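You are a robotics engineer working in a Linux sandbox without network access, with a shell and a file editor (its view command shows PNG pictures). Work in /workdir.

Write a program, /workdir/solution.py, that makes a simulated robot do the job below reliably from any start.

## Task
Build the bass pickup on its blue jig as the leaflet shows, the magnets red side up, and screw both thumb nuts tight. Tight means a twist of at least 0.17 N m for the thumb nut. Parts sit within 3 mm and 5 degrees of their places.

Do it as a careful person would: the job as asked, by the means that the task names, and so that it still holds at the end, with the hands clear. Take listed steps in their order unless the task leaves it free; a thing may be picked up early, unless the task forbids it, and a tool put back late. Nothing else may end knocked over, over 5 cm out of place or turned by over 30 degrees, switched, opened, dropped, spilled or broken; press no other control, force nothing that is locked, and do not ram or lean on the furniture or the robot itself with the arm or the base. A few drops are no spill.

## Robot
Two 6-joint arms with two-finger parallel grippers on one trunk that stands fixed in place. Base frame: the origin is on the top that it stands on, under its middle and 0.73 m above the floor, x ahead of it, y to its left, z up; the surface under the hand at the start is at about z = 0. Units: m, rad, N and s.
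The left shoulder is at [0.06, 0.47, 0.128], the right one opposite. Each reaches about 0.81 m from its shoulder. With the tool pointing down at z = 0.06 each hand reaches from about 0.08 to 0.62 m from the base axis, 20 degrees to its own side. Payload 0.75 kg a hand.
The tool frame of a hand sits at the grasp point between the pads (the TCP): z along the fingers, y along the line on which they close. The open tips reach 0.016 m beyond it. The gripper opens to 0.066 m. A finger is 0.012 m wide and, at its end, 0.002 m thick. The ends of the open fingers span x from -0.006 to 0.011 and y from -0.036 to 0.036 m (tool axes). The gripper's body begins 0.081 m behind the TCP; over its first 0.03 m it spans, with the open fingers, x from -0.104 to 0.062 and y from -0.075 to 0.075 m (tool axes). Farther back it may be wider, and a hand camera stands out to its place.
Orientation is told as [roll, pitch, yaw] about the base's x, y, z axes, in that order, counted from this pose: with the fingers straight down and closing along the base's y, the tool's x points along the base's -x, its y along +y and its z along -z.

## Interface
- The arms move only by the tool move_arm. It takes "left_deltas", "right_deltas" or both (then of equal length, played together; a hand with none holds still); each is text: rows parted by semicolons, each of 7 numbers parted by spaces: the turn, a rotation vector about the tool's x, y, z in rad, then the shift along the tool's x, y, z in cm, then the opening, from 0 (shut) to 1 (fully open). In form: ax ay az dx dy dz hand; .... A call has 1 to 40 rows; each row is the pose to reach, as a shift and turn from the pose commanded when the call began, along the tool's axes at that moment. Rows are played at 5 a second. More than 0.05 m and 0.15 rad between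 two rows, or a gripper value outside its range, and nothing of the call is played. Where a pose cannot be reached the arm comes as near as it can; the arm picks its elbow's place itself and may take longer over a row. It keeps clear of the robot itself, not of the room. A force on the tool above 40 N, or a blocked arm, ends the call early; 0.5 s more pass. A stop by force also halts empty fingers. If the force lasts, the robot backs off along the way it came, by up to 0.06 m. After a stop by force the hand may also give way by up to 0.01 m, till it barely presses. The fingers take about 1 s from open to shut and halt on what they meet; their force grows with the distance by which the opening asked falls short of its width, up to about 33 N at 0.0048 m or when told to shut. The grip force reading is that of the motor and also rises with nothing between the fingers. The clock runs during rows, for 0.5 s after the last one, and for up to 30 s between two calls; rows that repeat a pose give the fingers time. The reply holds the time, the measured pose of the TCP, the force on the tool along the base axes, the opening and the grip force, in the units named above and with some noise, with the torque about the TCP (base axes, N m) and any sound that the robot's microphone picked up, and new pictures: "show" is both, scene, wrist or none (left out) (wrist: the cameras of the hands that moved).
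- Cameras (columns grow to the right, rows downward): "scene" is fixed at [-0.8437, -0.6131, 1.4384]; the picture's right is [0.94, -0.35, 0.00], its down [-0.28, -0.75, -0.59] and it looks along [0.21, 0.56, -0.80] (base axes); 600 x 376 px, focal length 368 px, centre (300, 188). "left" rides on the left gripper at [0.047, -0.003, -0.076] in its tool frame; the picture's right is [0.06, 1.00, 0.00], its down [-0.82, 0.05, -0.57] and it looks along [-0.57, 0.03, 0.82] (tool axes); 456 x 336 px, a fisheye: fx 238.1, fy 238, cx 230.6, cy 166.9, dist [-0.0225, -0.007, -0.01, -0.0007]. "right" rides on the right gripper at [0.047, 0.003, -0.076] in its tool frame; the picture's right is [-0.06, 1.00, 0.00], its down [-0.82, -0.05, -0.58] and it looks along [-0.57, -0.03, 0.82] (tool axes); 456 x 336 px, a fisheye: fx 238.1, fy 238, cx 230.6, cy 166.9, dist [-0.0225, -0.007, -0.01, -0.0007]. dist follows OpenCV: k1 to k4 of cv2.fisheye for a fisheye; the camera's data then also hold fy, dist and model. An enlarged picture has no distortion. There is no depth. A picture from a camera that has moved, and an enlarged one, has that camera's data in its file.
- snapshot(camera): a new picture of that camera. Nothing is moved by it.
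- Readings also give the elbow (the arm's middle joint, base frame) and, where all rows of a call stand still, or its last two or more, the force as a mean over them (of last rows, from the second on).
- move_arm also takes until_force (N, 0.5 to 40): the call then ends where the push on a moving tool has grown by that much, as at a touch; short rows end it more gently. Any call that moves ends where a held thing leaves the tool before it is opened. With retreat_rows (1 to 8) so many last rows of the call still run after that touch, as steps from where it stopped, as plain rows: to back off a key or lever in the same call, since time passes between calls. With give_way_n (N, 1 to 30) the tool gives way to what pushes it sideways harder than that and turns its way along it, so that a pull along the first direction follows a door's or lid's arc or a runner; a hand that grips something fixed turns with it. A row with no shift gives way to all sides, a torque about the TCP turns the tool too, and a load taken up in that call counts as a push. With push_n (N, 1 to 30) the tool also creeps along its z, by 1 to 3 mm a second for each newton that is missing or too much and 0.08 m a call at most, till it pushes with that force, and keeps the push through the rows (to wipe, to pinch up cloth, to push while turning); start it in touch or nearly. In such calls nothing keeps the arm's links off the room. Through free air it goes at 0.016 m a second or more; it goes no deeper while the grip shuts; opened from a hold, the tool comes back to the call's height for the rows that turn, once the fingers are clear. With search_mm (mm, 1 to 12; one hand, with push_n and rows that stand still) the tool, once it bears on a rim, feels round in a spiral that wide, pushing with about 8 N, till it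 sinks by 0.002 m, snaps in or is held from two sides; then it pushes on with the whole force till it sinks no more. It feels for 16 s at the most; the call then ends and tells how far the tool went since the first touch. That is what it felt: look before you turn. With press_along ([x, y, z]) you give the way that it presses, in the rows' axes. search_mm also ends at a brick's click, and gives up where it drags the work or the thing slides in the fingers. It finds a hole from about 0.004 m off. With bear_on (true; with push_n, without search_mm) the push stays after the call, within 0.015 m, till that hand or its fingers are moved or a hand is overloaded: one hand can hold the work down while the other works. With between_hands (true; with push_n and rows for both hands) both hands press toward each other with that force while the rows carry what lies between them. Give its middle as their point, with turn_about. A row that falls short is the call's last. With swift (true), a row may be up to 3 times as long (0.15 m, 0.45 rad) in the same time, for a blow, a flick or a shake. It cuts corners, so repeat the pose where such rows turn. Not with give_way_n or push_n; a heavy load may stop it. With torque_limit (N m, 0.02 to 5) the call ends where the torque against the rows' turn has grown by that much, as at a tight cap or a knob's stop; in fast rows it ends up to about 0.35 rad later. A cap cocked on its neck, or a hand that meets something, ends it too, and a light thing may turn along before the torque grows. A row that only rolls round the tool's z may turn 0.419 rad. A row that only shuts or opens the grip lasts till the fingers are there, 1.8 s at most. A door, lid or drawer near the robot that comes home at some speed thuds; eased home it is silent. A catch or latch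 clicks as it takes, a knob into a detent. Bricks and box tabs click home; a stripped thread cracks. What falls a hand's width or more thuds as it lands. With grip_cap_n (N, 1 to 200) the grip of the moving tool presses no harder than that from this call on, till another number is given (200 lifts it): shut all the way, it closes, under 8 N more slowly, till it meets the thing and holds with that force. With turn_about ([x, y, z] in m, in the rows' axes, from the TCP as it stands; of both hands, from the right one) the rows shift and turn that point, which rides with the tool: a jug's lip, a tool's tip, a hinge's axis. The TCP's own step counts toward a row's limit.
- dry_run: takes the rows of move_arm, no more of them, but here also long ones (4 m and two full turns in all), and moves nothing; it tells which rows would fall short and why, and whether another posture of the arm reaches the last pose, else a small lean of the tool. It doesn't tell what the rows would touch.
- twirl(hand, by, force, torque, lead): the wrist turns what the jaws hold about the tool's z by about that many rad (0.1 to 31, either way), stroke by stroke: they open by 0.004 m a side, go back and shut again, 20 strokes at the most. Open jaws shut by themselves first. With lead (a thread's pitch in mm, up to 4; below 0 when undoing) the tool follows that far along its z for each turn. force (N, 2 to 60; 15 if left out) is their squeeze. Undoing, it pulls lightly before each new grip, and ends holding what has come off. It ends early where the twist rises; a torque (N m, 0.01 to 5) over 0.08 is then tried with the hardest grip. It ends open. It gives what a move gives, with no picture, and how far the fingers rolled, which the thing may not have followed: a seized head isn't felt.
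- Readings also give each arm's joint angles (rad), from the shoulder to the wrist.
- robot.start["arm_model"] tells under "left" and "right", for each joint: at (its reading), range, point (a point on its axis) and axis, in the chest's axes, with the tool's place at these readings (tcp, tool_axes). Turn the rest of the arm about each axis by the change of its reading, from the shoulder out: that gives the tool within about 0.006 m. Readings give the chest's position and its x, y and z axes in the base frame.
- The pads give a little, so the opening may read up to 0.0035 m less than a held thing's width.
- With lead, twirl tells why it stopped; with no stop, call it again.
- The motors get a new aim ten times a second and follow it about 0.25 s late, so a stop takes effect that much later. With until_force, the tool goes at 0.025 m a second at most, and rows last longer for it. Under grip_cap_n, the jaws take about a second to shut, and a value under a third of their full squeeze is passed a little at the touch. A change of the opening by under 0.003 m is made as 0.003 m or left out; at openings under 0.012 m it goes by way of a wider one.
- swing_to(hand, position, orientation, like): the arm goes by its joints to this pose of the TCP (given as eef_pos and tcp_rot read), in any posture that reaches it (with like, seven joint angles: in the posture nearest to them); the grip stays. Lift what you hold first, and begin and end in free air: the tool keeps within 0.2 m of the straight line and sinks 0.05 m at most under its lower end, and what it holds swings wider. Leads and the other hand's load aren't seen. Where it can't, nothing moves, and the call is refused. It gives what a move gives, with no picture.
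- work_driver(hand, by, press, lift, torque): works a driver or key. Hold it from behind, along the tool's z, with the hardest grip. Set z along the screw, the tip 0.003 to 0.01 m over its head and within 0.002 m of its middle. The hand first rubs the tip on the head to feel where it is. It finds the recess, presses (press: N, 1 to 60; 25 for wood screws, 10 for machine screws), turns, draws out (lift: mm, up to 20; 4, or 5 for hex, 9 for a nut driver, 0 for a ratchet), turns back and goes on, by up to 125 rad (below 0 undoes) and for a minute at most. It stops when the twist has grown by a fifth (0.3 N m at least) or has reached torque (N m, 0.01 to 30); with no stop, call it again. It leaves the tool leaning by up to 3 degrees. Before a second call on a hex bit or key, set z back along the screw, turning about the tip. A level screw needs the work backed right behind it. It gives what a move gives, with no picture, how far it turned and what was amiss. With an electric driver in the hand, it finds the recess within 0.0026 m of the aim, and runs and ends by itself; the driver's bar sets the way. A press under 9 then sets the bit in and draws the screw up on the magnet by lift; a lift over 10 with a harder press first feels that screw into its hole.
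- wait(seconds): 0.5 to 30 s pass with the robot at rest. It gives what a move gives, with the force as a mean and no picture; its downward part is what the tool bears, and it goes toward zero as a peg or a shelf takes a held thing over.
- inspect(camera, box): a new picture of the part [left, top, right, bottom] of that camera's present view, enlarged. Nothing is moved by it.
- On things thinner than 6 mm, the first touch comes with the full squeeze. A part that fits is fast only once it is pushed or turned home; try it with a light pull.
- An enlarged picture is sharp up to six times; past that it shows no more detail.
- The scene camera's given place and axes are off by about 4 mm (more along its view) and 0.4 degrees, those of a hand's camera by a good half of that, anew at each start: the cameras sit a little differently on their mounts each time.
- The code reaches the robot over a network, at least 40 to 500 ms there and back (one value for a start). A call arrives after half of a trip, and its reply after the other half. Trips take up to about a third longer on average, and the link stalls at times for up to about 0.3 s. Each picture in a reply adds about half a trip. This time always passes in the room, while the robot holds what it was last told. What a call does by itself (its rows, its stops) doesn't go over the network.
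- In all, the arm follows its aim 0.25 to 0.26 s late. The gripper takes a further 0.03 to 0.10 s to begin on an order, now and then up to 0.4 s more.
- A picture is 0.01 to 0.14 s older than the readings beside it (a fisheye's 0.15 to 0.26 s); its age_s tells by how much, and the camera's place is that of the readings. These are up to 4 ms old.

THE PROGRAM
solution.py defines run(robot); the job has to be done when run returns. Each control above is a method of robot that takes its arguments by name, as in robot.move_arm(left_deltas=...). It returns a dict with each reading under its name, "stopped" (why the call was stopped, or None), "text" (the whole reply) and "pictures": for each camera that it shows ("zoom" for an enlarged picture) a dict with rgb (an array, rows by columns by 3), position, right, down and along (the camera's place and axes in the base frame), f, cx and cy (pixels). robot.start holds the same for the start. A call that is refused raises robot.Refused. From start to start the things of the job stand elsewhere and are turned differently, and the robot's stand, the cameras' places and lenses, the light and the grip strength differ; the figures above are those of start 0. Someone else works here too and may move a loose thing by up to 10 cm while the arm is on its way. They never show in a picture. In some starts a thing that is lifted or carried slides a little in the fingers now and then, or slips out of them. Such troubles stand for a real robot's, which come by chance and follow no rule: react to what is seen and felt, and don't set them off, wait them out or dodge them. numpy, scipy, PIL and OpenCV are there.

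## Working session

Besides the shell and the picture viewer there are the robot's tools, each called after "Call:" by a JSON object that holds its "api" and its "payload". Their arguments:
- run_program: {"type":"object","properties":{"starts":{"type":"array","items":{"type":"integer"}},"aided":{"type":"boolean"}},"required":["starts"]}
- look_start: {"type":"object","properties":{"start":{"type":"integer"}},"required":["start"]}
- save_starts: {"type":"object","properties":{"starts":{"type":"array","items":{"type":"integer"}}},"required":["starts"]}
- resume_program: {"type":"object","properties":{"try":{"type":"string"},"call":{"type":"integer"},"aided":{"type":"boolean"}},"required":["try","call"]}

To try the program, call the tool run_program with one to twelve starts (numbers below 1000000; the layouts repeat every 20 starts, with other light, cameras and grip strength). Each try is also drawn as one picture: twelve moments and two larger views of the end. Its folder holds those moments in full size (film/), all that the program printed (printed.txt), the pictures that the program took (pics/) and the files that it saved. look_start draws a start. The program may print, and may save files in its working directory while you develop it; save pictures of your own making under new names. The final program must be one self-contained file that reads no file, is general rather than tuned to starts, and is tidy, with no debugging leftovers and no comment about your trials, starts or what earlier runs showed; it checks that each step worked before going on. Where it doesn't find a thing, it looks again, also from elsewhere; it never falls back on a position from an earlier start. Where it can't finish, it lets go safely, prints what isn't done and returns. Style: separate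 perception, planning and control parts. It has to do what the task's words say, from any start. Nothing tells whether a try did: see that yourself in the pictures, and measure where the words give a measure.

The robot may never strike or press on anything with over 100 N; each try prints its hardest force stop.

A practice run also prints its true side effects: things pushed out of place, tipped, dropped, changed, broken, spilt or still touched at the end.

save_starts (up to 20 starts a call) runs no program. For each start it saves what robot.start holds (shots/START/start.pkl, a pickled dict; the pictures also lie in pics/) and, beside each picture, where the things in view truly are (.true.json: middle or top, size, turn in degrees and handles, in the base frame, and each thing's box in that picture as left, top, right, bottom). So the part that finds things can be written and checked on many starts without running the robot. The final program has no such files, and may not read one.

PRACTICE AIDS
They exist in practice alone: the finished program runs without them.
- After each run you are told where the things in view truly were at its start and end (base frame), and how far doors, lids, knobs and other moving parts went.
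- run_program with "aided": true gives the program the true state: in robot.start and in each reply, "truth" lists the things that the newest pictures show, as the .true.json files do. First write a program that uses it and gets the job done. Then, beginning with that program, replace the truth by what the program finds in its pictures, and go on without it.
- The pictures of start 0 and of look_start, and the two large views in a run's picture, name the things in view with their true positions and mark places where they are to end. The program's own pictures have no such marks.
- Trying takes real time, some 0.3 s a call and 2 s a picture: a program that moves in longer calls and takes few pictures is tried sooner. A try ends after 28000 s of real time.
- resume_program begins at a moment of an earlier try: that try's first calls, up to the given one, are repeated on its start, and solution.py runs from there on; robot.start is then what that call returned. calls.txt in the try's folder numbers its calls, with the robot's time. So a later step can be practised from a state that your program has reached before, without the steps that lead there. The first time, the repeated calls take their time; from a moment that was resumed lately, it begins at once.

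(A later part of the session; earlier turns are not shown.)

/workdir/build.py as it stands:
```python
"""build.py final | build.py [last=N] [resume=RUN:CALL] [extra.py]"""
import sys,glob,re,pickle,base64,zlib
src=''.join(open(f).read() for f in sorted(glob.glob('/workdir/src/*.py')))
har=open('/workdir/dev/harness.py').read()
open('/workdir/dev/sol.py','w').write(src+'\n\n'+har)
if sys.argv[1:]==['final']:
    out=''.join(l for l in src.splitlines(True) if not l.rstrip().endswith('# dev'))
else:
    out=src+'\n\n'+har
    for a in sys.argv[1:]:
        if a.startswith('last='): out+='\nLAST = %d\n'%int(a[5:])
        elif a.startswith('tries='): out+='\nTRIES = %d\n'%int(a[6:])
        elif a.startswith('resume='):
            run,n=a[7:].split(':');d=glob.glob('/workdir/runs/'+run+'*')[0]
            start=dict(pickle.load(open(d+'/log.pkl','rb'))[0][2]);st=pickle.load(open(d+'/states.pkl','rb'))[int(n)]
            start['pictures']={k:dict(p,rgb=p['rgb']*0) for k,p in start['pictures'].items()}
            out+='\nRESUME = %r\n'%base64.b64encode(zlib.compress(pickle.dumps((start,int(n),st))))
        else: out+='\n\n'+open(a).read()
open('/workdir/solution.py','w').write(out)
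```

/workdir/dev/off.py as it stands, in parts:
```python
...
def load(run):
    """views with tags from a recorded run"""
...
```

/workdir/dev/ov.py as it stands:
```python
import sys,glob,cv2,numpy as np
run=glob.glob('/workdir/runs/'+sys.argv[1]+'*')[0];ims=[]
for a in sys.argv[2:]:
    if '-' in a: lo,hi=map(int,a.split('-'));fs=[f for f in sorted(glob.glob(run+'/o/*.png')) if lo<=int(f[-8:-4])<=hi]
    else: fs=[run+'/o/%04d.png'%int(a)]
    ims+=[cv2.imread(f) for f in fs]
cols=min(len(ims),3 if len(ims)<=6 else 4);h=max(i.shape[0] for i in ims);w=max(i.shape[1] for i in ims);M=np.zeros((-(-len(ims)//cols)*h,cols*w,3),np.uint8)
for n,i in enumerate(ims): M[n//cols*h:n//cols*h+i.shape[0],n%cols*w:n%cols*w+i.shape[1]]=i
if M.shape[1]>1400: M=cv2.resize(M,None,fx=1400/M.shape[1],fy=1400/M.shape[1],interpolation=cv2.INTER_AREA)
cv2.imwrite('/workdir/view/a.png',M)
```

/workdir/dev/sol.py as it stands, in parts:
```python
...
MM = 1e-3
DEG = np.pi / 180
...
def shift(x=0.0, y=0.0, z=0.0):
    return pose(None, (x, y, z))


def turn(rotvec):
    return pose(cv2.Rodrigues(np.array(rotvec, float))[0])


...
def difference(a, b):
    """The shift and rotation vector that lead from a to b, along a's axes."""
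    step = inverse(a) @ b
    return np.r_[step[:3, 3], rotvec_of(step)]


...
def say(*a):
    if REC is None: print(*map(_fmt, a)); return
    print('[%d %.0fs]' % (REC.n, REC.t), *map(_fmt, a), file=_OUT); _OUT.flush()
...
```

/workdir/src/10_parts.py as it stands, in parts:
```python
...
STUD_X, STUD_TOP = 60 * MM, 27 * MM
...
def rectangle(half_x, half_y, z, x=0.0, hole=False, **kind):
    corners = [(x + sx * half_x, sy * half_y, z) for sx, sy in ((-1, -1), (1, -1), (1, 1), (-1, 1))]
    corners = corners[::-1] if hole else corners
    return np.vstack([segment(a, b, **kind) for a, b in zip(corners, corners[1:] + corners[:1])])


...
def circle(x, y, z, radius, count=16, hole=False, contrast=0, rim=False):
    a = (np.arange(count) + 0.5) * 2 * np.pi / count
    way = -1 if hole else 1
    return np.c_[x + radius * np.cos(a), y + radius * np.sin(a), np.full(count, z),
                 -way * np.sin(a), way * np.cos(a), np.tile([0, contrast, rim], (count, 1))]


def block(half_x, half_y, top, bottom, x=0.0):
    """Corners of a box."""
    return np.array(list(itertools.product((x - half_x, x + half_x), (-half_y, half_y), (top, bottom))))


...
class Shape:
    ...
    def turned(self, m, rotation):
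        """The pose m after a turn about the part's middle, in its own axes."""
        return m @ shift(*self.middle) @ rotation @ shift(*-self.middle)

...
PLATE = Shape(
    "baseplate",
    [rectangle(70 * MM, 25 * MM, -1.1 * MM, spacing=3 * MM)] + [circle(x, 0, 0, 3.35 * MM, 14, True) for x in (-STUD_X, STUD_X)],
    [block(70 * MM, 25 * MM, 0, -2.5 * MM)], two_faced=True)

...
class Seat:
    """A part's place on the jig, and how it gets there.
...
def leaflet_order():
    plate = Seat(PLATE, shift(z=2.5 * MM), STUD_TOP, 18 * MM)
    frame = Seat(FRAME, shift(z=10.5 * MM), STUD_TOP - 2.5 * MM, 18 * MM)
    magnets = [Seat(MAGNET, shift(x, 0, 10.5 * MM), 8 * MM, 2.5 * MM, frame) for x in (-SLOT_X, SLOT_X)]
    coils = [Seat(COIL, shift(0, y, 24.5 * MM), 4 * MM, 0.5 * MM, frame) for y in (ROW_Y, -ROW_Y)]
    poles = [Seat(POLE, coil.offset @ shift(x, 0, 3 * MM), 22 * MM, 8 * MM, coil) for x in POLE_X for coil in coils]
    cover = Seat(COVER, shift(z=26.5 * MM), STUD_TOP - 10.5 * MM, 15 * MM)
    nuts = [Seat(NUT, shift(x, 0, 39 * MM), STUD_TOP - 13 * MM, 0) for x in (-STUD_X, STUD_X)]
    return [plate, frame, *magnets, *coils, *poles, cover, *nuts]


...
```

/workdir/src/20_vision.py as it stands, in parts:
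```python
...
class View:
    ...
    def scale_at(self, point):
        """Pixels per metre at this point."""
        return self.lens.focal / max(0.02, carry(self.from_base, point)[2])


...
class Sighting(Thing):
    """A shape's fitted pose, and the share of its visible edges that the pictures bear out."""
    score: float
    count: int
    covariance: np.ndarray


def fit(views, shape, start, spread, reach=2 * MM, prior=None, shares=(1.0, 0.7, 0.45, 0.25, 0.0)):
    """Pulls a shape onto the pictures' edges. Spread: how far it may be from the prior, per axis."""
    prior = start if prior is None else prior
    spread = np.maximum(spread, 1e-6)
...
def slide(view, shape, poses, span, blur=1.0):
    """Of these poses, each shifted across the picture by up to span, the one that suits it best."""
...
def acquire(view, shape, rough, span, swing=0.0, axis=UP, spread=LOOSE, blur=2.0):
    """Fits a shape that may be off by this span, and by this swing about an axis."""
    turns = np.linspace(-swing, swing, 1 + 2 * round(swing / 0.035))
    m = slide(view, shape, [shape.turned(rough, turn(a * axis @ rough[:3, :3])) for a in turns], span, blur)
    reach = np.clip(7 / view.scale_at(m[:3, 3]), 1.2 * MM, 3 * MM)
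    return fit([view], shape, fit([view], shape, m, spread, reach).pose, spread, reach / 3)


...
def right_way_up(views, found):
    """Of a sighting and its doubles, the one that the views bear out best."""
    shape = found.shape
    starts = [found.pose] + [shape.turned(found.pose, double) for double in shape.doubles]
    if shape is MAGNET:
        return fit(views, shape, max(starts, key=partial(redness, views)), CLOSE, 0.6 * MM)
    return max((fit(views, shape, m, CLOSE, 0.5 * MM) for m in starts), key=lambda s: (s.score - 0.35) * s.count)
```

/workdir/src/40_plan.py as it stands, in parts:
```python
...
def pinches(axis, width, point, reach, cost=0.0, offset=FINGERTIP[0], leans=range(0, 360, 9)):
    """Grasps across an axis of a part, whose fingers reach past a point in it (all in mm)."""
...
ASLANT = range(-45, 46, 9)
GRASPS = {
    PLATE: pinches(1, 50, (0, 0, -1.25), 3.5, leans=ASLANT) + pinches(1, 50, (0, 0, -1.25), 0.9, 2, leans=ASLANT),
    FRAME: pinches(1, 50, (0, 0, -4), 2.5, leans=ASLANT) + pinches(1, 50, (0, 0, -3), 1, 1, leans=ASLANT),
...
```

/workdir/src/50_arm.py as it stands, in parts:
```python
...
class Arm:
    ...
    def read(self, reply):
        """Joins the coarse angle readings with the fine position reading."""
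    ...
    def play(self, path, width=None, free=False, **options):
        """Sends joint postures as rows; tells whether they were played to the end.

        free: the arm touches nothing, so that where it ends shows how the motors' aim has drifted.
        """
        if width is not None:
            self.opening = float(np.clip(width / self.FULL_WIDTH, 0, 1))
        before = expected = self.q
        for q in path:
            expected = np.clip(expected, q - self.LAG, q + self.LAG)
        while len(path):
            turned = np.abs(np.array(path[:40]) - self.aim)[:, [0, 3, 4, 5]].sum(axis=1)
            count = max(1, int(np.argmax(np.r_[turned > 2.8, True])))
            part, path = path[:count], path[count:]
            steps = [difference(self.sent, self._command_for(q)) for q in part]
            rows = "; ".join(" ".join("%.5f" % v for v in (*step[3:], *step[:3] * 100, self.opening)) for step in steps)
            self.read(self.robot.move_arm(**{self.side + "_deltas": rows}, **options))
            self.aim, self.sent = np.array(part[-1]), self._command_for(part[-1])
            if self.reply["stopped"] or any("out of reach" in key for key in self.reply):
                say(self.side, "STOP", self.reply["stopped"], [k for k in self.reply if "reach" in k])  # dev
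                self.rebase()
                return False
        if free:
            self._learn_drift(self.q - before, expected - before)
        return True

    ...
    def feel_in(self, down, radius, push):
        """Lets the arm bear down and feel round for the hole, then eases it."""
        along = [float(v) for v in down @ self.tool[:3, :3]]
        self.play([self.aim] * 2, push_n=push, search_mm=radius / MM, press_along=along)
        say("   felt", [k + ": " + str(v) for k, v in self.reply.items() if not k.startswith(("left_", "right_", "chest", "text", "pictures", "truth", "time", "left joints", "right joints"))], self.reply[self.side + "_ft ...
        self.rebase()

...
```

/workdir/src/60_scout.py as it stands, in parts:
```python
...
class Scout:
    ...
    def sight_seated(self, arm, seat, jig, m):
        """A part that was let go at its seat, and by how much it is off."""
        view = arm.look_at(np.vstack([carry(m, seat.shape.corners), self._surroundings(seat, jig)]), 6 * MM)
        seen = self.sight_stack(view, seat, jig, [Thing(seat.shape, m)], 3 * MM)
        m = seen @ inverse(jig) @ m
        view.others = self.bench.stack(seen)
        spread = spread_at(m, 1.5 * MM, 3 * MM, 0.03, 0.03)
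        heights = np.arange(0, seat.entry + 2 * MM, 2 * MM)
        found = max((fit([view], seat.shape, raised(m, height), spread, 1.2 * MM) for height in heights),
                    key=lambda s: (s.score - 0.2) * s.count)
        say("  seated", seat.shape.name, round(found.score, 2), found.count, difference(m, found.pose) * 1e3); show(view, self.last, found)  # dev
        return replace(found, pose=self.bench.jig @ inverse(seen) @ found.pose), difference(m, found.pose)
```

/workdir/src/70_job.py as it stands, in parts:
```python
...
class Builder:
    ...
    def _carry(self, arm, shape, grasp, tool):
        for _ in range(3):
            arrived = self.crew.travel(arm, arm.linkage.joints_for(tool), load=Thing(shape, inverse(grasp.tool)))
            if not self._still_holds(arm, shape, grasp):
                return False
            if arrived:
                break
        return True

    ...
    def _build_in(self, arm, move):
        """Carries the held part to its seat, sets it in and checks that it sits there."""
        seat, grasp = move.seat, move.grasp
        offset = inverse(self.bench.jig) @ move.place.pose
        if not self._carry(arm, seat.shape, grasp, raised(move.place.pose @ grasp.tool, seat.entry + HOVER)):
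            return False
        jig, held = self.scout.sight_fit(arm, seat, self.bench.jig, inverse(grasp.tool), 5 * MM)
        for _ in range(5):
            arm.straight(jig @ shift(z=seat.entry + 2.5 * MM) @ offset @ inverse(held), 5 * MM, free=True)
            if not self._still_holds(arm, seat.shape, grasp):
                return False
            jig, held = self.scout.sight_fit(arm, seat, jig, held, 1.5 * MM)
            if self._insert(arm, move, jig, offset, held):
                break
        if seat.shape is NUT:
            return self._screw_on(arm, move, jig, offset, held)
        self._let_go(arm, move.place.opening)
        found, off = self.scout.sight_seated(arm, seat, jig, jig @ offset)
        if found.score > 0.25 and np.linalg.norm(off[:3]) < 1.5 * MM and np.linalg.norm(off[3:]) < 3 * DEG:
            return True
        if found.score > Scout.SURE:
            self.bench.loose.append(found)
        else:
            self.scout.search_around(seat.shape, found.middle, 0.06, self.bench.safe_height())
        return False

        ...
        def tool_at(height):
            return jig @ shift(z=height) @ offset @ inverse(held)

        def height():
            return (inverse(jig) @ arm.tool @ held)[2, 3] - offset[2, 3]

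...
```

```bash
cd /workdir; python3 - <<'EOF'
import re
def sub(f,a,b):
    s=open(f).read(); assert s.count(a)==1,(f,a,s.count(a)); open(f,'w').write(s.replace(a,b))
sub('src/10_parts.py','''    [rectangle(70 * MM, 25 * MM, -1.1 * MM, spacing=3 * MM)] + [circle(x, 0, 0, 3.35 * MM, 14, True) for x in (-STUD_X, STUD_X)],
    [block(70 * MM, 25 * MM, 0, -2.5 * MM)], two_faced=True)''','''    [rectangle(70 * MM, 25 * MM, 0, spacing=3 * MM)] + [circle(x, 0, 0, 3.35 * MM, 14, True) for x in (-STUD_X, STUD_X)],
    [block(70 * MM, 25 * MM, 0, -1.4 * MM)], two_faced=True)''')
sub('src/10_parts.py','plate = Seat(PLATE, shift(z=2.5 * MM)','plate = Seat(PLATE, shift(z=1.4 * MM)')
sub('src/40_plan.py','''pinches(1, 50, (0, 0, -1.25), 3.5, leans=ASLANT) + pinches(1, 50, (0, 0, -1.25), 0.9, 2, leans=ASLANT)''','''pinches(1, 50, (0, 0, 0), 3.5, leans=ASLANT) + pinches(1, 50, (0, 0, 0), 1, 2, leans=ASLANT)''')
sub('src/20_vision.py','''    m = slide(view, shape, [shape.turned(rough, turn(a * axis @ rough[:3, :3])) for a in turns], span, blur)
    reach = np.clip(7 / view.scale_at(m[:3, 3]), 1.2 * MM, 3 * MM)
    return fit([view], shape, fit([view], shape, m, spread, reach).pose, spread, reach / 3)
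''','''    slid = slide(view, shape, [shape.turned(rough, turn(a * axis @ rough[:3, :3])) for a in turns], span, blur)
    reach = np.clip(7 / view.scale_at(slid[:3, 3]), 1.2 * MM, 3 * MM)
    return max((fit([view], shape, fit([view], shape, m, spread, reach).pose, spread, reach / 3) for m in (slid, rough)),
               key=Sighting.support)
''')
sub('src/20_vision.py','''    covariance: np.ndarray

''','''    covariance: np.ndarray

    def support(self):
        return (self.score - 0.3) * self.count

''')
sub('src/20_vision.py','key=lambda s: (s.score - 0.35) * s.count)','key=Sighting.support)')
sub('src/60_scout.py',''',
                    key=lambda s: (s.score - 0.2) * s.count)''',', key=Sighting.support)')
sub('src/70_job.py','''        for _ in range(3):
            arm.feel_in(-jig[:3, 2], 3 * MM, 4)
            say("  in", height() * 1e3, release * 1e3, difference(tool_at(height()), arm.tool) * 1e3)  # dev
            if height() < release + 1.5 * MM or height() > seat.entry - 2 * MM:
                break
''','''        for _ in range(5):
            before = height()
            arm.feel_in(-jig[:3, 2], 3 * MM, 6)
            say("  in", height() * 1e3, release * 1e3, difference(tool_at(height()), arm.tool) * 1e3)  # dev
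            if height() < release + 1.5 * MM or height() > min(before - 0.7 * MM, seat.entry - 1.5 * MM):
                break
''')
sub('src/70_job.py','np.linalg.norm(off[:3]) < 1.5 * MM and np.linalg.norm(off[3:]) < 3 * DEG','np.hypot(*off[:2]) < 2.5 * MM and off[2] < 1.5 * MM and np.linalg.norm(off[3:]) < 3 * DEG')
sub('src/50_arm.py','''say("   felt", [k + ": " + str(v) for k, v in self.reply.items() if not k.startswith(("left_", "right_", "chest", "text", "pictures", "truth", "time", "left joints", "right joints"))], self.reply[self.side + "_ft_force"])''','''say("   felt", [np.array(v) * 1e3 for k, v in self.reply.items() if "first touch" in k], np.array(self.reply[self.side + "_ft_force"]), self.width * 1e3)''')
sub('src/50_arm.py','''say(self.side, "STOP", self.reply["stopped"], [k for k in self.reply if "reach" in k])''','''say("   STOP", str(self.reply["stopped"]).replace("; the commanded pose is now the measured one", "").replace("stopped in ", ""), [k for k in self.reply if "reach" in k])''')
EOF
python3 build.py last=15 tries=2; cd dev; python3 - <<'EOF'
import pickle
log=pickle.load(open('/workdir/runs/014_start7/log.pkl','rb'))
for n,kw,r in log:
    if 'search_mm' in kw: print({k:v for k,v in r.items() if not k.startswith(('left_','right_','chest','text','pic','truth'))}); break
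EOF
```

```text
{'stopped': 'stopped in row 2 (left hand): it sank and bears again, or is held from two sides; the commanded pose is now the measured one', 'time': 244.6, "left joints allow a turn about the tool's z of": [2.443, -3.491], 'the left tool went since the first touch': [-0.0003, 0.0029, -0.011], 'stopped in row 2 (left hand)': 'it sank and bears again, or is held from two sides; the commanded pose is now the measured one'}
```

Call:
{"api": "run_program", "payload": {"starts": [5,7,8], "aided": true}}

```text
start 5: the program ran to its end; ended at 714 s after 316 calls; force stops 0; side effects: merch tee is still touched; picture: runs/015_start5/film.png
truly, at the start (base frame, m): baseplate middle [0.23, 0.24, 0.021], turned -90.0 degrees; spacer frame middle [0.315, 0.24, 0.024], turned -90.0 degrees; bar magnet middle [0.388, 0.275, 0.023], turned -90.0 degrees; bar magnet middle [0.388, 0.205, 0.023], turned -90.0 degrees; wound coil middle [0.267, -0.168, 0.025], turned -132.0 degrees; wound coil middle [0.467, -0.222, 0.021], turned 95.0 degrees; pole piece middle [0.265, 0.146, 0.025], turned -55.0 degrees; pole piece middle [0.43, -0.244, 0.025], turned 30.0 degrees; pole piece middle [0.314, -0.233, 0.025], turned -13.0 degrees; pole piece middle [0.179, -0.205, 0.025], turned -115.0 degrees; pole piece middle [0.439, -0.117, 0.025], turned -172.0 degrees; pole piece middle [0.354, -0.335, 0.025], turned -169.0 degrees; pole piece middle [0.194, -0.179, 0.025], turned 78.0 degrees; pole piece middle [0.162, -0.099, 0.013], turned 172.0 degrees; pickup cover middle [0.447, 0.081, 0.02], turned -104.0 degrees; thumb nut middle [0.196, 0.029, 0.025], turned -156.0 degrees
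truly, at the end (base frame, m): baseplate middle [0.32, 0.034, 0.041], turned -90.0 degrees; spacer frame middle [0.32, 0.034, 0.047], turned -90.0 degrees; bar magnet middle [0.32, 0.014, 0.046], turned 90.0 degrees; bar magnet middle [0.32, 0.053, 0.046], turned 90.0 degrees; wound coil middle [0.331, 0.033, 0.056], turned 90.0 degrees; wound coil middle [0.327, 0.044, 0.07], turned -88.0 degrees; pole piece middle [0.265, 0.146, 0.025], turned -55.0 degrees; pole piece middle [0.43, -0.244, 0.025], turned 30.0 degrees; pole piece middle [0.314, -0.233, 0.025], turned -13.0 degrees; pole piece middle [0.179, -0.205, 0.025], turned -115.0 degrees; pole piece middle [0.439, -0.117, 0.025], turned -172.0 degrees; pole piece middle [0.354, -0.335, 0.025], turned -169.0 degrees; pole piece middle [0.194, -0.179, 0.025], turned 78.0 degrees; pole piece middle [0.162, -0.099, 0.013], turned 172.0 degrees; pickup cover middle [0.447, 0.081, 0.02], turned -104.0 degrees; thumb nut middle [0.196, 0.029, 0.025], turned -156.0 degrees
  ~~~~~~~~~^^^^^^^^^^^^^^^^^^^^^^^^^^^^^^^^^^^^^^^^^^^^^
  File "solution.py", line 1299, in play
    self.read(self.robot.move_arm(**{self.side + "_deltas": rows}, **options))
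              ~~~~~~~~~~~~~~~~~~~^^^^^^^^^^^^^^^^^^^^^^^^^^^^^^^^^^^^^^^^^^^^
  File "solution.py", line 1848, in call
    r = f(**kw); s.n += 1; s.t = r.get('time', s.t)
           ~~~~~~~~~~~~^^
Refused: row 1 steps farther than a row can; nothing moved

start 7: the program ran to its end; ended at 364 s after 129 calls; force stops 0; side effects: none; picture: runs/015_start7/film.png
truly, at the start (base frame, m): baseplate middle [0.23, 0.29, 0.021], turned -90.0 degrees; spacer frame middle [0.315, 0.29, 0.024], turned -90.0 degrees; bar magnet middle [0.388, 0.325, 0.023], turned -90.0 degrees; bar magnet middle [0.388, 0.255, 0.023], turned -90.0 degrees; wound coil middle [0.452, -0.069, 0.023], turned 175.0 degrees; wound coil middle [0.353, -0.231, 0.021], turned -4.0 degrees; pole piece middle [0.39, 0.175, 0.025], turned -138.0 degrees; pole piece middle [0.454, -0.119, 0.025], turned 130.0 degrees; pole piece middle [0.202, -0.146, 0.025], turned 127.0 degrees; pole piece middle [0.282, -0.218, 0.025], turned 176.0 degrees; pole piece middle [0.484, -0.211, 0.025], turned -169.0 degrees; pole piece middle [0.345, -0.022, 0.025], turned 0.0 degrees; pole piece middle [0.403, -0.269, 0.025], turned 139.0 degrees; pole piece middle [0.496, -0.156, 0.025], turned 174.0 degrees; pickup cover middle [0.462, 0.07, 0.02], turned 83.0 degrees; thumb nut middle [0.191, 0.117, 0.025], turned -113.0 degrees
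truly, at the end (base frame, m): baseplate middle [0.32, 0.084, 0.055], turned -90.0 degrees; spacer frame middle [0.315, 0.29, 0.024], turned -90.0 degrees; bar magnet middle [0.388, 0.325, 0.023], turned -90.0 degrees; bar magnet middle [0.388, 0.255, 0.023], turned -90.0 degrees; wound coil middle [0.452, -0.069, 0.023], turned 175.0 degrees; wound coil middle [0.353, -0.231, 0.021], turned -4.0 degrees; pole piece middle [0.39, 0.175, 0.025], turned -138.0 degrees; pole piece middle [0.454, -0.119, 0.025], turned 130.0 degrees; pole piece middle [0.202, -0.146, 0.025], turned 126.0 degrees; pole piece middle [0.282, -0.218, 0.025], turned 176.0 degrees; pole piece middle [0.484, -0.211, 0.025], turned -169.0 degrees; pole piece middle [0.345, -0.022, 0.025], turned 0.0 degrees; pole piece middle [0.403, -0.269, 0.025], turned 139.0 degrees; pickup cover middle [0.462, 0.07, 0.02], turned 82.0 degrees; thumb nut middle [0.191, 0.117, 0.025], turned -113.0 degrees; thumb nut middle [0.186, -0.025, 0.025], turned -138.0 degrees
Not finished: the baseplate did not go in

start 8: the program ran to its end; ended at 157 s after 69 calls; force stops 0; side effects: none; picture: runs/015_start8/film.png
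truly, at the start (base frame, m): baseplate middle [0.23, 0.24, 0.021], turned -90.0 degrees; spacer frame middle [0.315, 0.24, 0.024], turned -90.0 degrees; bar magnet middle [0.388, 0.275, 0.023], turned -90.0 degrees; bar magnet middle [0.388, 0.205, 0.023], turned -90.0 degrees; wound coil middle [0.178, -0.117, 0.018], turned -65.0 degrees; wound coil middle [0.431, -0.178, 0.021], turned -81.0 degrees; pole piece middle [0.377, -0.315, 0.025], turned -148.0 degrees; pole piece middle [0.437, -0.252, 0.025], turned -139.0 degrees; pole piece middle [0.263, -0.216, 0.025], turned 77.0 degrees; pole piece middle [0.319, -0.205, 0.025], turned -32.0 degrees; pole piece middle [0.279, -0.102, 0.025], turned -125.0 degrees; pole piece middle [0.416, 0.144, 0.025], turned 62.0 degrees; pole piece middle [0.463, -0.303, 0.025], turned 90.0 degrees; pole piece middle [0.43, -0.28, 0.025], turned -178.0 degrees; pickup cover middle [0.433, -0.039, 0.02], turned -94.0 degrees; thumb nut middle [0.238, 0.113, 0.025], turned 88.0 degrees
truly, at the end (base frame, m): baseplate middle [0.23, 0.24, 0.021], turned -90.0 degrees; spacer frame middle [0.315, 0.24, 0.024], turned -90.0 degrees; bar magnet middle [0.388, 0.275, 0.023], turned -90.0 degrees; bar magnet middle [0.388, 0.205, 0.023], turned -90.0 degrees; wound coil middle [0.178, -0.117, 0.018], turned -65.0 degrees; wound coil middle [0.431, -0.178, 0.021], turned -81.0 degrees; pole piece middle [0.377, -0.315, 0.025], turned -148.0 degrees; pole piece middle [0.437, -0.252, 0.025], turned -139.0 degrees; pole piece middle [0.263, -0.216, 0.025], turned 77.0 degrees; pole piece middle [0.319, -0.205, 0.025], turned -32.0 degrees; pole piece middle [0.279, -0.102, 0.025], turned -125.0 degrees; pole piece middle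 [0.416, 0.144, 0.025], turned 62.0 degrees; pole piece middle [0.463, -0.303, 0.025], turned 90.0 degrees; pole piece middle [0.43, -0.28, 0.025], turned -178.0 degrees; pickup cover middle [0.433, -0.039, 0.02], turned -94.0 degrees; thumb nut middle [0.238, 0.113, 0.025], turned 88.0 degrees
tion.py", line 1912, in run
    try: _body(REC)
         ~~~~~^^^^^
  File "solution.py", line 1898, in _body
    b = Builder(robot); b.prepare()
                        ~~~~~~~~~^^
  File "solution.py", line 1658, in prepare
    self.scout.calibrate()
    ~~~~~~~~~~~~~~~~~~~~^^
  File "solution.py", line 1464, in calibrate
    self._view_landmark(calibration, arm, JIG, self.JIG_VIEWS)
    ~~~~~~~~~~~~~~~~~~~^^^^^^^^^^^^^^^^^^^^^^^^^^^^^^^^^^^^^^^
  File "solution.py", line 1492, in _view_landmark
    raise Failure("the %s was not found" % shape.name)
<run_path>.Failure: the jig was not found
```

```bash
cd /workdir; sed -n '/STATE 0/,$p' runs/015_start5/dev.txt | grep -v "STOP row 2 (.* hand): it sank" | cut -c1-170 | head -150
```

```text
[92 176s] === STATE 0
[92 176s] MOVE baseplate 0 [236.1 240.9 21.3] (left seat cost 0.06 lean 0.00 0.00 open 64.00 drop 2.60 [327.7 33.4 53.7])
[94 201s]   sight baseplate 0.86 123 [0.2 -0.4 -1.4 -0.6 -1.6 2.5]
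[95 203s]    settle 0 True [0.2 -0.7 0.8 -1.0 -2.2 -2.8]
[97 206s]    settle 1 True [-0.1 0.3 -0.1 -1.2 1.8 2.2]
[98 208s]   gripped 49.40 30.00 [0.2 -0.2 -0.1 -0.6 3.4 2.3]
[101 213s]   held baseplate 0.87 115 [-1.0 -0.1 0.1 -0.3 0.5 3.0]
[101 213s]   stack jig 0.99 79 [0.8 0.3 -1.5 0.4 3.1 -0.9]
[103 215s]   held baseplate 0.87 114 [0.1 -0.0 0.1 -0.3 0.9 0.4]
[103 215s]   stack jig 0.99 76 [0.1 -0.1 -0.1 0.5 1.2 1.7]
[105 218s]    settle 2 True [-0.3 -0.4 0.3 -0.8 -2.3 -1.3]
[106 224s]    felt ([-1.4 1.7 -13.2]) [-1.2 1.2 -0.1] 49.40
[106 224s]   in 13.42 2.75 [-0.6 0.6 -0.0 -5.4 -14.5 0.1]
[107 233s]    felt ([-1.0 1.0 -11.0]) [-0.3 -1.0 1.6] 49.40
[107 233s]   in 2.23 2.75 [0.3 -0.2 -0.1 -6.4 -19.8 -2.4]
[110 236s]   stack jig 0.93 144 [-0.0 -0.2 0.3 0.6 -0.5 -0.0]
[110 236s]   seated baseplate 0.93 111 [0.1 -0.1 -0.8 0.1 -3.4 2.5]
[110 236s] === STATE 1
[110 236s] MOVE spacer frame 0 [321.1 241.3 24.7] (left seat cost 0.01 lean 0.00 0.00 open 64.00 drop 0.00 [327.7 40.5 59.8])
[114 246s]   sight spacer frame 0.96 367 [-1.0 0.2 -0.6 0.2 1.9 1.7]
[115 248s]    settle 0 True [-0.1 -1.0 0.4 -6.1 -2.3 0.2]
[116 250s]    settle 0 True [0.2 -0.7 0.6 -2.7 -1.0 -1.3]
[117 251s]   gripped 49.00 29.60 [-0.3 -0.1 0.6 1.3 -1.1 -0.9]
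[120 256s]   held spacer frame 0.91 351 [-0.0 -0.1 0.5 2.8 2.7 -0.0]
[120 256s]   stack jig 0.98 77 [-1.8 0.1 -1.5 0.4 4.3 0.5]
[122 258s]   held spacer frame 0.91 351 [0.0 0.0 -0.0 0.2 -1.0 -0.1]
[122 258s]   stack jig 0.99 75 [-0.2 -0.1 -0.1 0.7 2.3 0.7]
[123 260s]    settle 1 True [-0.5 0.3 -0.3 5.1 -0.1 0.1]
[124 267s]    felt ([-0.1 0.2 -11.6]) [-0.6 0.7 -0.5] 49.00
[124 267s]   in -0.02 0.52 [1.6 -0.4 0.1 6.5 25.6 0.7]
[127 270s]   stack jig 0.87 140 [0.3 0.0 0.1 1.3 1.0 -0.3]
[127 270s]   seated spacer frame 0.96 353 [1.6 0.5 -0.2 -0.7 -0.8 0.0]
[127 270s] === STATE 2
[127 270s] MOVE bar magnet 0 [394.4 206.2 22.9] (left seat cost 0.32 lean 0.00 0.00 open 22.00 drop 4.70 [327.6 60.0 62.1])
[130 279s]   sight bar magnet 0.90 108 [1.3 -0.3 -0.3 0.0 -3.2 2.4]
[131 281s]    settle 0 True [-0.3 -1.0 -0.4 -4.2 -2.7 -1.5]
[133 284s]    settle 1 True [-0.2 -0.5 0.0 1.8 0.9 -0.0]
[134 286s]   gripped 6.90 29.30 [1.0 0.5 -0.1 -2.7 1.0 2.0]
[138 296s]   held bar magnet 0.89 87 [-0.3 0.0 1.0 -3.8 19.0 0.8]
[138 296s]   stack spacer frame 0.71 122 [0.4 0.6 -1.6 -1.4 -0.2 2.8]
[140 298s]   held bar magnet 0.89 87 [-0.0 -0.0 -0.0 -2.0 1.0 -0.1]
[140 298s]   stack spacer frame 0.68 100 [-1.1 -0.3 -0.1 -2.2 0.7 3.4]
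[144 304s]    settle 4 True [0.4 -0.2 -0.1 -5.9 -4.2 2.1]
[145 321s]    felt ([-2.7 3.5 -2.7]) [-0.2 1.7 3.3] 6.90
[145 321s]   in 5.81 5.76 [-1.4 1.5 0.1 19.9 32.3 1.8]
[148 324s]   stack spacer frame 0.66 141 [-0.2 -0.9 0.3 -0.5 1.3 -5.0]
[148 324s]   seated bar magnet 0.87 104 [0.7 -0.0 1.4 0.5 -3.1 -18.4]
[148 324s] === STATE 3
[148 324s] MOVE bar magnet 0 [394.2 276.2 23.0] (left seat cost 0.32 lean 0.00 0.00 open 22.00 drop 4.70 [327.8 13.9 62.1])
[150 328s]   sight bar magnet 0.90 125 [0.1 -0.2 2.2 0.5 -2.0 5.7]
[152 331s]    settle 1 True [-0.0 -0.2 0.1 -7.1 0.2 -4.0]
[154 334s]    settle 1 True [-0.1 -0.5 -0.1 -0.1 0.9 -0.7]
[155 336s]   gripped 6.90 29.90 [-0.1 -0.6 -0.1 3.9 1.8 -0.7]
[159 346s]   held bar magnet 0.87 71 [0.2 -0.0 -0.5 -9.5 37.1 9.2]
[159 346s]   stack spacer frame 0.70 117 [-1.0 0.1 -1.9 -1.1 1.5 0.7]
[161 348s]   held bar magnet 0.87 71 [0.2 0.1 -0.4 -6.2 -8.9 -3.0]
[161 348s]   stack spacer frame 0.67 88 [0.3 -0.3 0.1 0.1 0.8 -0.8]
[164 352s]    settle 3 True [0.2 -0.4 -0.1 5.2 -12.3 0.6]
[165 370s]    felt ([0.7 2.2 -3.4]) [-1.8 3.2 7.3] 6.90
[165 370s]   in 3.46 3.68 [0.4 1.4 -0.1 4.8 -28.4 -16.5]
[168 375s]   stack spacer frame 0.70 121 [0.8 0.7 -0.0 -2.4 2.0 0.2]
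[168 375s]   seated bar magnet 0.78 100 [0.2 -0.0 0.9 -2.1 1.4 -15.8]
[168 375s] === STATE 4
[168 375s] MOVE wound coil 0 [274.5 -165.7 26.0] (right seat cost 0.21 lean 9.00 9.00 open 36.00 drop 0.00 [339.3 31.6 69.6])
[172 384s]   sight wound coil 0.94 136 [0.7 0.4 -0.1 0.3 -1.2 0.9]
[175 389s]    settle 2 True [0.6 0.8 -0.5 1.3 -3.0 1.8]
[176 390s]    settle 0 True [-0.2 -0.7 -0.0 1.9 1.9 -2.6]
[177 392s]   gripped 20.80 30.30 [-1.0 0.5 -0.1 2.9 -1.7 -2.2]
[181 400s]   held wound coil 0.90 130 [1.2 0.3 0.1 3.8 2.2 -2.4]
[181 400s]   stack spacer frame 0.94 99 [0.2 -0.4 -1.7 0.8 -3.2 -2.3]
[183 402s]   held wound coil 0.90 130 [-0.0 0.0 0.1 4.9 -1.4 0.2]
[183 402s]   stack spacer frame 0.94 87 [-0.1 0.3 -0.0 -0.2 -1.2 0.0]
[183 402s]    settle 0 True [0.3 0.5 0.6 2.7 -6.3 2.0]
[184 421s]    felt ([-1.4 -0.6 -0.5]) [1.7 -0.9 5.1] 20.90
[184 421s]   in -0.49 0.12 [-0.4 -1.1 0.1 -11.6 20.6 11.2]
[187 424s]   stack spacer frame 0.86 133 [-0.0 -0.9 -0.3 1.5 -1.8 0.7]
[187 424s]   seated wound coil 0.30 127 [-0.3 -0.4 3.3 -0.1 -7.5 0.7]
[199 448s]  stock wound coil ((0.58 370 77 8) (0.44 369 59 13) (0.44 369 52 12))
[199 448s] MOVE wound coil 1 [474.4 -219.2 22.9] (right seat cost 0.41 lean 9.00 9.00 open 36.00 drop 0.00 [339.3 31.6 69.6])
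[203 460s]   sight wound coil 0.94 136 [-0.5 -0.3 0.5 -0.1 4.6 1.8]
[205 464s]    settle 1 True [-0.7 -0.7 0.8 -2.1 1.4 -1.8]
[208 469s]    settle 2 True [-0.1 -0.5 -0.2 -3.7 3.5 -0.3]
[209 470s]   gripped 20.90 29.80 [-0.0 0.5 -0.4 0.9 -2.1 0.6]
[213 480s]   held wound coil 0.93 131 [-0.3 -0.3 -0.5 -2.5 -15.0 -1.9]
[213 480s]   stack spacer frame 0.97 119 [0.2 -0.7 -1.6 0.9 -3.4 -0.6]
[215 482s]   held wound coil 0.88 131 [-0.1 0.0 0.1 -0.8 -23.7 -2.4]
[215 482s]   stack spacer frame 0.91 81 [0.3 -0.0 0.2 0.1 -0.0 -2.3]
[220 490s]    settle 5 False [-0.6 -4.0 -11.4 -18.9 10.6 -0.9]
[221 504s]    felt ([-3.0 8.9 -4.0]) [-1.7 -4.2 7.0] 20.90
[221 504s]   in 12.57 0.00 [12.9 -2.4 2.2 30.7 -63.6 -14.7]
[223 506s]   held wound coil 0.95 132 [-0.2 0.0 1.5 1.6 -19.7 8.5]
[223 506s]   stack spacer frame 0.94 90 [-0.1 0.2 -0.0 0.1 -0.8 0.0]
[228 514s]    settle 5 False [4.4 -7.0 -7.5 -25.8 4.5 -7.5]
[229 527s]    felt ([8.3 6.2 0.1]) [-3.7 -6.4 7.2] 20.90
[229 527s]   in 12.95 1.37 [13.1 3.8 2.4 35.9 -81.3 8.5]
[231 529s]   held wound coil 0.89 133 [-0.8 0.0 1.2 0.3 -25.4 -1.4]
[231 529s]   stack spacer frame 0.95 64 [0.2 -0.1 0.0 -0.1 -0.1 -3.1]
[236 537s]    settle 5 False [0.4 -6.7 -7.7 -24.3 5.9 -3.4]
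[237 554s]    felt ([1.3 1.0 0.6]) [2.8 6.8 7.4] 20.90
[237 554s]   in 13.19 2.74 [7.8 0.6 1.3 47.2 -94.3 0.7]
[239 556s]   held wound coil 0.95 134 [-0.9 -0.0 1.0 1.5 -10.8 10.5]
[239 556s]   stack spacer frame 0.97 91 [0.5 -0.1 -0.1 0.0 -0.5 -1.6]
[244 563s]    settle 5 False [2.9 -6.9 -8.3 -19.7 1.4 -6.1]
[245 580s]    felt ([1.7 4.0 1.0]) [3.8 4.2 9.6] 20.90
[245 580s]   in 13.94 3.80 [11.0 -1.6 2.0 39.7 -96.6 31.0]
[247 582s]   held wound coil 0.95 134 [-0.5 -0.0 0.3 3.6 -11.9 -6.7]
[247 582s]   stack spacer frame 0.96 93 [0.1 -0.4 -0.1 0.3 -0.4 3.4]
[252 590s]    settle 5 False [3.2 -6.7 -8.6 -20.4 -5.0 -7.4]
[253 607s]    felt ([2.1 4.1 1.4]) [0.6 1.7 7.9] 20.90
[253 607s]   in 15.08 4.24 [11.1 -1.1 2.3 75.8 -88.0 -43.1]
[256 610s]   stack spacer frame 0.60 166 [-0.2 -0.0 0.1 0.4 -0.8 -0.7]
[256 610s]   seated wound coil 0.36 143 [-0.2 -0.1 1.1 5.4 5.7 -1.0]
[256 610s] === STATE 5
[300 680s]  stock wound coil ((0.47 335 -57 19) (0.29 330 -372 69) (0.29 217 203 12))
[311 703s]    STOP None (right hand out of reach, approached as far as the arm can)
[315 714s] Traceback (most recent call last):
  File "solution.py", line 1912, in run
    try: _body(REC)
         ~~~~~^^^^^
  File "solution.py", line 1904, in _body
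    b.fill(seat)
    ~~~~~~^^^^^^
  File "solution.py", line 1664, in fill
    part, move = self._next_move(seat, attempt)
                 ~~~~~~~~~~~~~~~^^^^^^^^^^^^^^^
  File "solution.py", line 1688, in _next_move
    self.scout.survey([seat.shape], stagger, self.bench.safe_height())
    ~~~~~~~~~~~~~~~~~^^^^^^^^^^^^^^^^^^^^^^^^^^^^^^^^^^^^^^^^^^^^^^^^^
  File "solution.py", line 1540, in survey
    views = self._views_of(stations, 0.29)
  File "solution.py", line 1526, in _views_of
    if self.crew.travel(arm, self.planner.viewpoint(arm.linkage, target, distance, yaw, row=85), arm.FULL_WIDTH):
       ~~~~~~~~~~~~~~~~^^^^^^^^^^^^^^^^^^^^^^^^^^^^^^^^^^^^^^^^^^^^^^^^^^^^^^^^^^^^^^^^^^^^^^^^^^^^^^^^^^^^^^^^^
  File "solution.py", line 1423, in travel
    return q is not None and self._go(arm, q, width, load)
                             ~~~~~~~~^^^^^^^^^^^^^^^^^^^^^
  File "solution.py", line 1430, in _go
    return arm.follow(route, 0.035, width, free=True)
           ~~~~~~~~~~^^^^^^^^^^^^^^^^^^^^^^^^^^^^^^^^
  File "solution.py", line 1334, in follow
    return self.play(led + [led[-1], path[-1]], width, **options)
           ~~~~~~~~~^^^^^^^^^^^^^^^^^^^^^^^^^^^^^^^^^^^^^^^^^^^^^
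  File "solution.py", line 1299, in play
    self.read(self.robot.move_arm(**{self.side + "_deltas": rows}, **options))
              ~~~~~~~~~~~~~~~~~~~^^^^^^^^^^^^^^^^^^^^^^^^^^^^^^^^^^^^^^^^^^^^
  File "solution.py", line 1848, in call
    r = f(**kw); s.n += 1; s.t = r.get('time', s.t)
           ~~~~~~~~~~~~^^
```

```bash
cd /workdir; sed -n '/STATE 0/,$p' runs/015_start7/dev.txt | cut -c1-170 | head -60; cut -c1-150 runs/015_start8/dev.txt | head -50
```

```text
[92 172s] === STATE 0
[92 172s] MOVE baseplate 0 [227.7 290.5 21.8] (left seat cost 0.28 lean 9.00 9.00 open 64.00 drop 3.54 [317.8 80.4 53.1])
[95 197s]   sight baseplate 0.86 130 [0.1 -0.1 -1.2 0.9 -0.4 -4.6]
[97 201s]    settle 1 True [-0.7 0.8 -1.0 10.9 5.7 -1.9]
[99 204s]    settle 1 True [-0.0 0.1 -0.3 4.0 2.2 0.8]
[100 205s]   gripped 49.10 32.40 [0.4 -0.1 -0.4 -1.6 -2.4 1.9]
[103 210s]   held baseplate 0.90 118 [-0.6 0.3 -0.1 5.8 -1.4 3.5]
[103 210s]   stack jig 0.94 84 [1.1 -0.4 -0.6 -0.6 1.3 -1.5]
[105 212s]   held baseplate 0.89 117 [0.1 0.0 -0.0 0.7 0.5 0.3]
[105 212s]   stack jig 0.95 78 [-0.5 -0.1 -0.3 -0.6 1.5 -0.6]
[106 214s]    settle 1 True [-0.3 0.4 0.6 -4.8 -0.1 2.9]
[107 220s]    STOP row 2 (left hand): it sank and bears again, or is held from two sides ()
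[107 220s]    felt ([0.2 1.4 -6.7]) [0.9 -1.7 2.7] 49.10
[107 220s]   in 19.95 3.45 [-0.9 1.2 -0.1 -1.6 -1.3 7.4]
[108 226s]    STOP row 2 (left hand): it sank and bears again, or is held from two sides ()
[108 226s]    felt ([0.1 -0.6 -6.1]) [0.3 -2.1 4.2] 49.10
[108 226s]   in 13.88 3.45 [-1.4 1.3 -0.3 -8.5 -10.9 11.2]
[109 243s]    felt ([-1.4 -0.9 -1.4]) [-1.9 6.7 1.6] 49.10
[109 243s]   in 12.32 3.45 [-2.2 -0.0 -0.4 -18.7 -7.4 16.6]
[110 260s]    felt ([-0.1 0.8 -0.7]) [-5.5 2.6 5.7] 49.10
[110 260s]   in 11.61 3.45 [-1.5 0.2 -0.4 -5.9 -27.0 -22.1]
[111 277s]    felt ([-2.8 0.0 -0.2]) [-2.1 -2.7 9.1] 49.50
[111 277s]   in 11.33 3.45 [-1.4 -2.8 -0.4 3.7 -23.0 -81.4]
[113 279s]   held baseplate 0.42 122 [-0.5 0.5 -0.2 1.5 -49.7 22.8]
[113 279s]   stack jig 0.93 79 [0.3 0.1 0.1 -0.3 -0.4 1.9]
[116 284s]    settle 3 True [-0.2 0.7 -0.4 2.1 0.7 -0.5]
[117 294s]    STOP row 2 (left hand): it sank and bears again, or is held from two sides ()
[117 294s]    felt ([2.4 -1.6 -7.4]) [1.0 -1.2 3.8] 49.10
[117 294s]   in 10.92 3.09 [-1.1 2.8 -0.0 -1.8 16.9 26.1]
[118 311s]    felt ([3.1 0.5 -0.6]) [-3.8 1.1 5.1] 49.10
[118 311s]   in 10.11 3.09 [-0.5 5.8 -0.1 -17.5 -27.8 77.2]
[119 328s]    felt ([-5.4 0.7 -1.0]) [0.4 -5.4 6.5] 49.10
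[119 328s]   in 9.24 3.09 [-0.0 0.6 -0.1 -7.1 -22.5 -23.2]
[120 345s]    felt ([-1.2 0.3 -0.5]) [0.4 -3.7 2.5] 49.10
[120 345s]   in 8.58 3.09 [0.3 -0.7 -0.1 -33.0 -17.7 -11.6]
[123 349s]   stack jig 0.86 148 [-0.4 -0.1 0.1 -0.8 -1.3 -0.7]
[123 349s]   seated baseplate 0.45 122 [0.0 -0.0 12.9 -4.0 -13.3 20.9]
[123 349s] MOVE baseplate 1 [317.8 85.9 53.5] (left seat cost 0.13 lean 0.80 0.00 open 64.00 drop 2.60 [317.7 89.4 53.8])
[127 358s]   sight baseplate 0.38 108 [-6.0 -0.5 5.4 -3.8 -13.1 -50.7]
[127 358s] FAILURE the baseplate did not go in
[127 358s] === STATE 0
[129 363s] real 680 s, cpu 42 s
[3 5s]  spot spacer frame (0.85 0.48 0.47 0.42) 0.91 [317.7 250.4 26.8]
[5 8s]  landmark spacer frame 0.93 [-6.1 2.7 -1.3 37.4 -4.8 -1.0]
[7 12s]  landmark spacer frame 0.98 [6.5 -2.2 1.7 1.1 -13.5 -0.7]
[9 17s]  landmark spacer frame 0.97 [-0.7 -2.1 -0.1 -1.7 -6.1 2.9]
[11 21s]  landmark spacer frame 0.95 [-0.3 -0.2 0.2 6.8 -3.3 0.1]
[13 24s]  landmark spacer frame 0.95 [0.3 0.6 0.1 -1.6 -1.6 0.7]
[15 29s]  landmark spacer frame 0.96 [0.2 0.5 -0.5 12.7 -2.9 -1.6]
[19 37s]  spot jig (0.83 0.47 0.42 0.31) 0.93 [329.3 35.6 41.1]
[22 45s]  landmark jig 0.92 [-0.1 0.2 1.9 1.9 -1.3 -0.6]
[24 49s]  landmark jig 0.93 [-0.1 0.6 -1.2 4.0 8.6 -0.1]
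[26 54s]  landmark jig 0.96 [0.2 -0.4 0.3 -3.1 -2.4 3.1]
[29 61s]  spot wooden holder (0.85 0.75 0.58 0.31) 0.94 [381.3 -170.3 24.1]
[31 64s]  landmark wooden holder 0.98 [-2.8 8.8 -8.5 -66.4 38.6 0.3]
[33 69s]  landmark wooden holder 0.88 [1.8 -4.7 3.7 -64.8 -5.5 8.4]
[35 75s]  landmark wooden holder 0.97 [3.9 3.9 8.7 -38.4 -17.0 12.9]
[37 79s]  landmark wooden holder 0.97 [-1.5 2.4 -1.3 -27.3 17.1 5.4]
[39 83s]  landmark wooden holder 0.98 [-0.6 -3.2 1.1 -37.2 7.1 1.7]
[41 88s]  landmark wooden holder 0.99 [-2.0 0.5 -1.5 -27.8 15.2 0.4]
[44 93s]  landmark jig 0.93 [6.6 17.4 -0.9 -1.5 4.6 -1.0]
[46 98s]  landmark jig 0.94 [3.5 2.7 0.2 -20.2 -5.3 -7.4]
[48 103s]  landmark jig 0.97 [2.0 4.3 4.2 -2.3 -7.3 1.1]
[51 111s]  landmark jig 0.92 [-2.7 1.1 0.7 5.4 10.4 -2.6]
[53 116s]  landmark jig 0.96 [2.1 -1.6 -0.6 -22.4 -2.1 -6.3]
[55 121s]  landmark jig 0.96 [1.7 4.5 3.7 -4.6 -5.9 4.1]
[58 129s]  landmark jig 0.95 [1.7 3.9 1.7 0.8 1.8 -10.4]
[60 134s]  landmark jig 0.95 [2.4 3.0 -0.0 -21.0 -1.9 -6.6]
[62 139s]  landmark jig 0.95 [0.6 5.1 3.8 -5.4 -8.9 5.4]
[65 146s]  landmark jig 0.96 [8.5 7.2 -5.7 0.7 -8.3 -4.2]
[67 152s]  landmark jig 0.95 [2.9 4.0 -0.1 1.0 -5.8 7.6]
[69 157s]  landmark jig 0.96 [-0.1 -2.6 3.4 -16.7 -10.2 -5.3]
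[69 157s] Traceback (most recent call last):
  File "solution.py", line 1912, in run
    try: _body(REC)
         ~~~~~^^^^^
  File "solution.py", line 1898, in _body
    b = Builder(robot); b.prepare()
                        ~~~~~~~~~^^
  File "solution.py", line 1658, in prepare
    self.scout.calibrate()
    ~~~~~~~~~~~~~~~~~~~~^^
  File "solution.py", line 1464, in calibrate
    self._view_landmark(calibration, arm, JIG, self.JIG_VIEWS)
    ~~~~~~~~~~~~~~~~~~~^^^^^^^^^^^^^^^^^^^^^^^^^^^^^^^^^^^^^^^
  File "solution.py", line 1492, in _view_landmark
    raise Failure("the %s was not found" % shape.name)
<run_path>.Failure: the jig was not found

[69 157s] real 240 s, cpu 38 s
```

```bash
cd /workdir; python3 dev/ov.py 015_start8 29 31 33 35 37 39; cp view/a.png view/b.png; python3 dev/ov.py 015_start5 148 165-187 256; cd dev; python3 - <<'EOF'
import pickle,numpy as np
log=pickle.load(open('/workdir/runs/015_start5/log.pkl','rb'))
for i,(n,kw,r) in enumerate(log):
    if i>=305 and n=='move_arm': print(i,[k for k in kw],r['right_eef_pos'],r['right_tcp_rot'],r['right_joint angles'],r['stopped'], len(list(kw.values())[0].split(';')))
EOF
```

```text
305 ['right_deltas'] [0.3358, -0.3391, 0.2166] [-0.072, 0.054, 0.011] [0.469, -0.126, 0.0, 1.756, -0.04, 1.592, 0.457] None 8
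307 ['right_deltas'] [0.3084, -0.1936, 0.2632] [-0.082, -0.15, -0.045] [0.93, 0.031, 0.0, 1.426, -0.171, 1.669, 0.962] None 7
309 ['right_deltas'] [0.2, -0.1992, 0.2427] [-0.075, -0.232, 0.007] [1.251, -0.194, 0.0, 1.756, -0.243, 1.578, 1.251] None 7
311 ['right_deltas'] [0.193, -0.1767, 0.2558] [-0.08, -0.302, -0.025] [1.337, -0.131, 0.0, 1.658, -0.312, 1.628, 1.358] None 8
312 ['right_deltas'] [0.327, -0.3784, 0.1061] [0.206, 0.407, 0.279] [0.206, 0.11, 0.0, 1.925, 0.176, 1.529, -0.077] None 11
313 ['left_deltas'] [0.3271, -0.3781, 0.1058] [0.206, 0.408, 0.281] [0.208, 0.112, 0.0, 1.923, 0.176, 1.529, -0.077] None 17
315 ['left_deltas'] [0.3273, -0.3778, 0.1057] [0.206, 0.408, 0.283] [0.208, 0.112, 0.0, 1.923, 0.176, 1.529, -0.077] None 17
```

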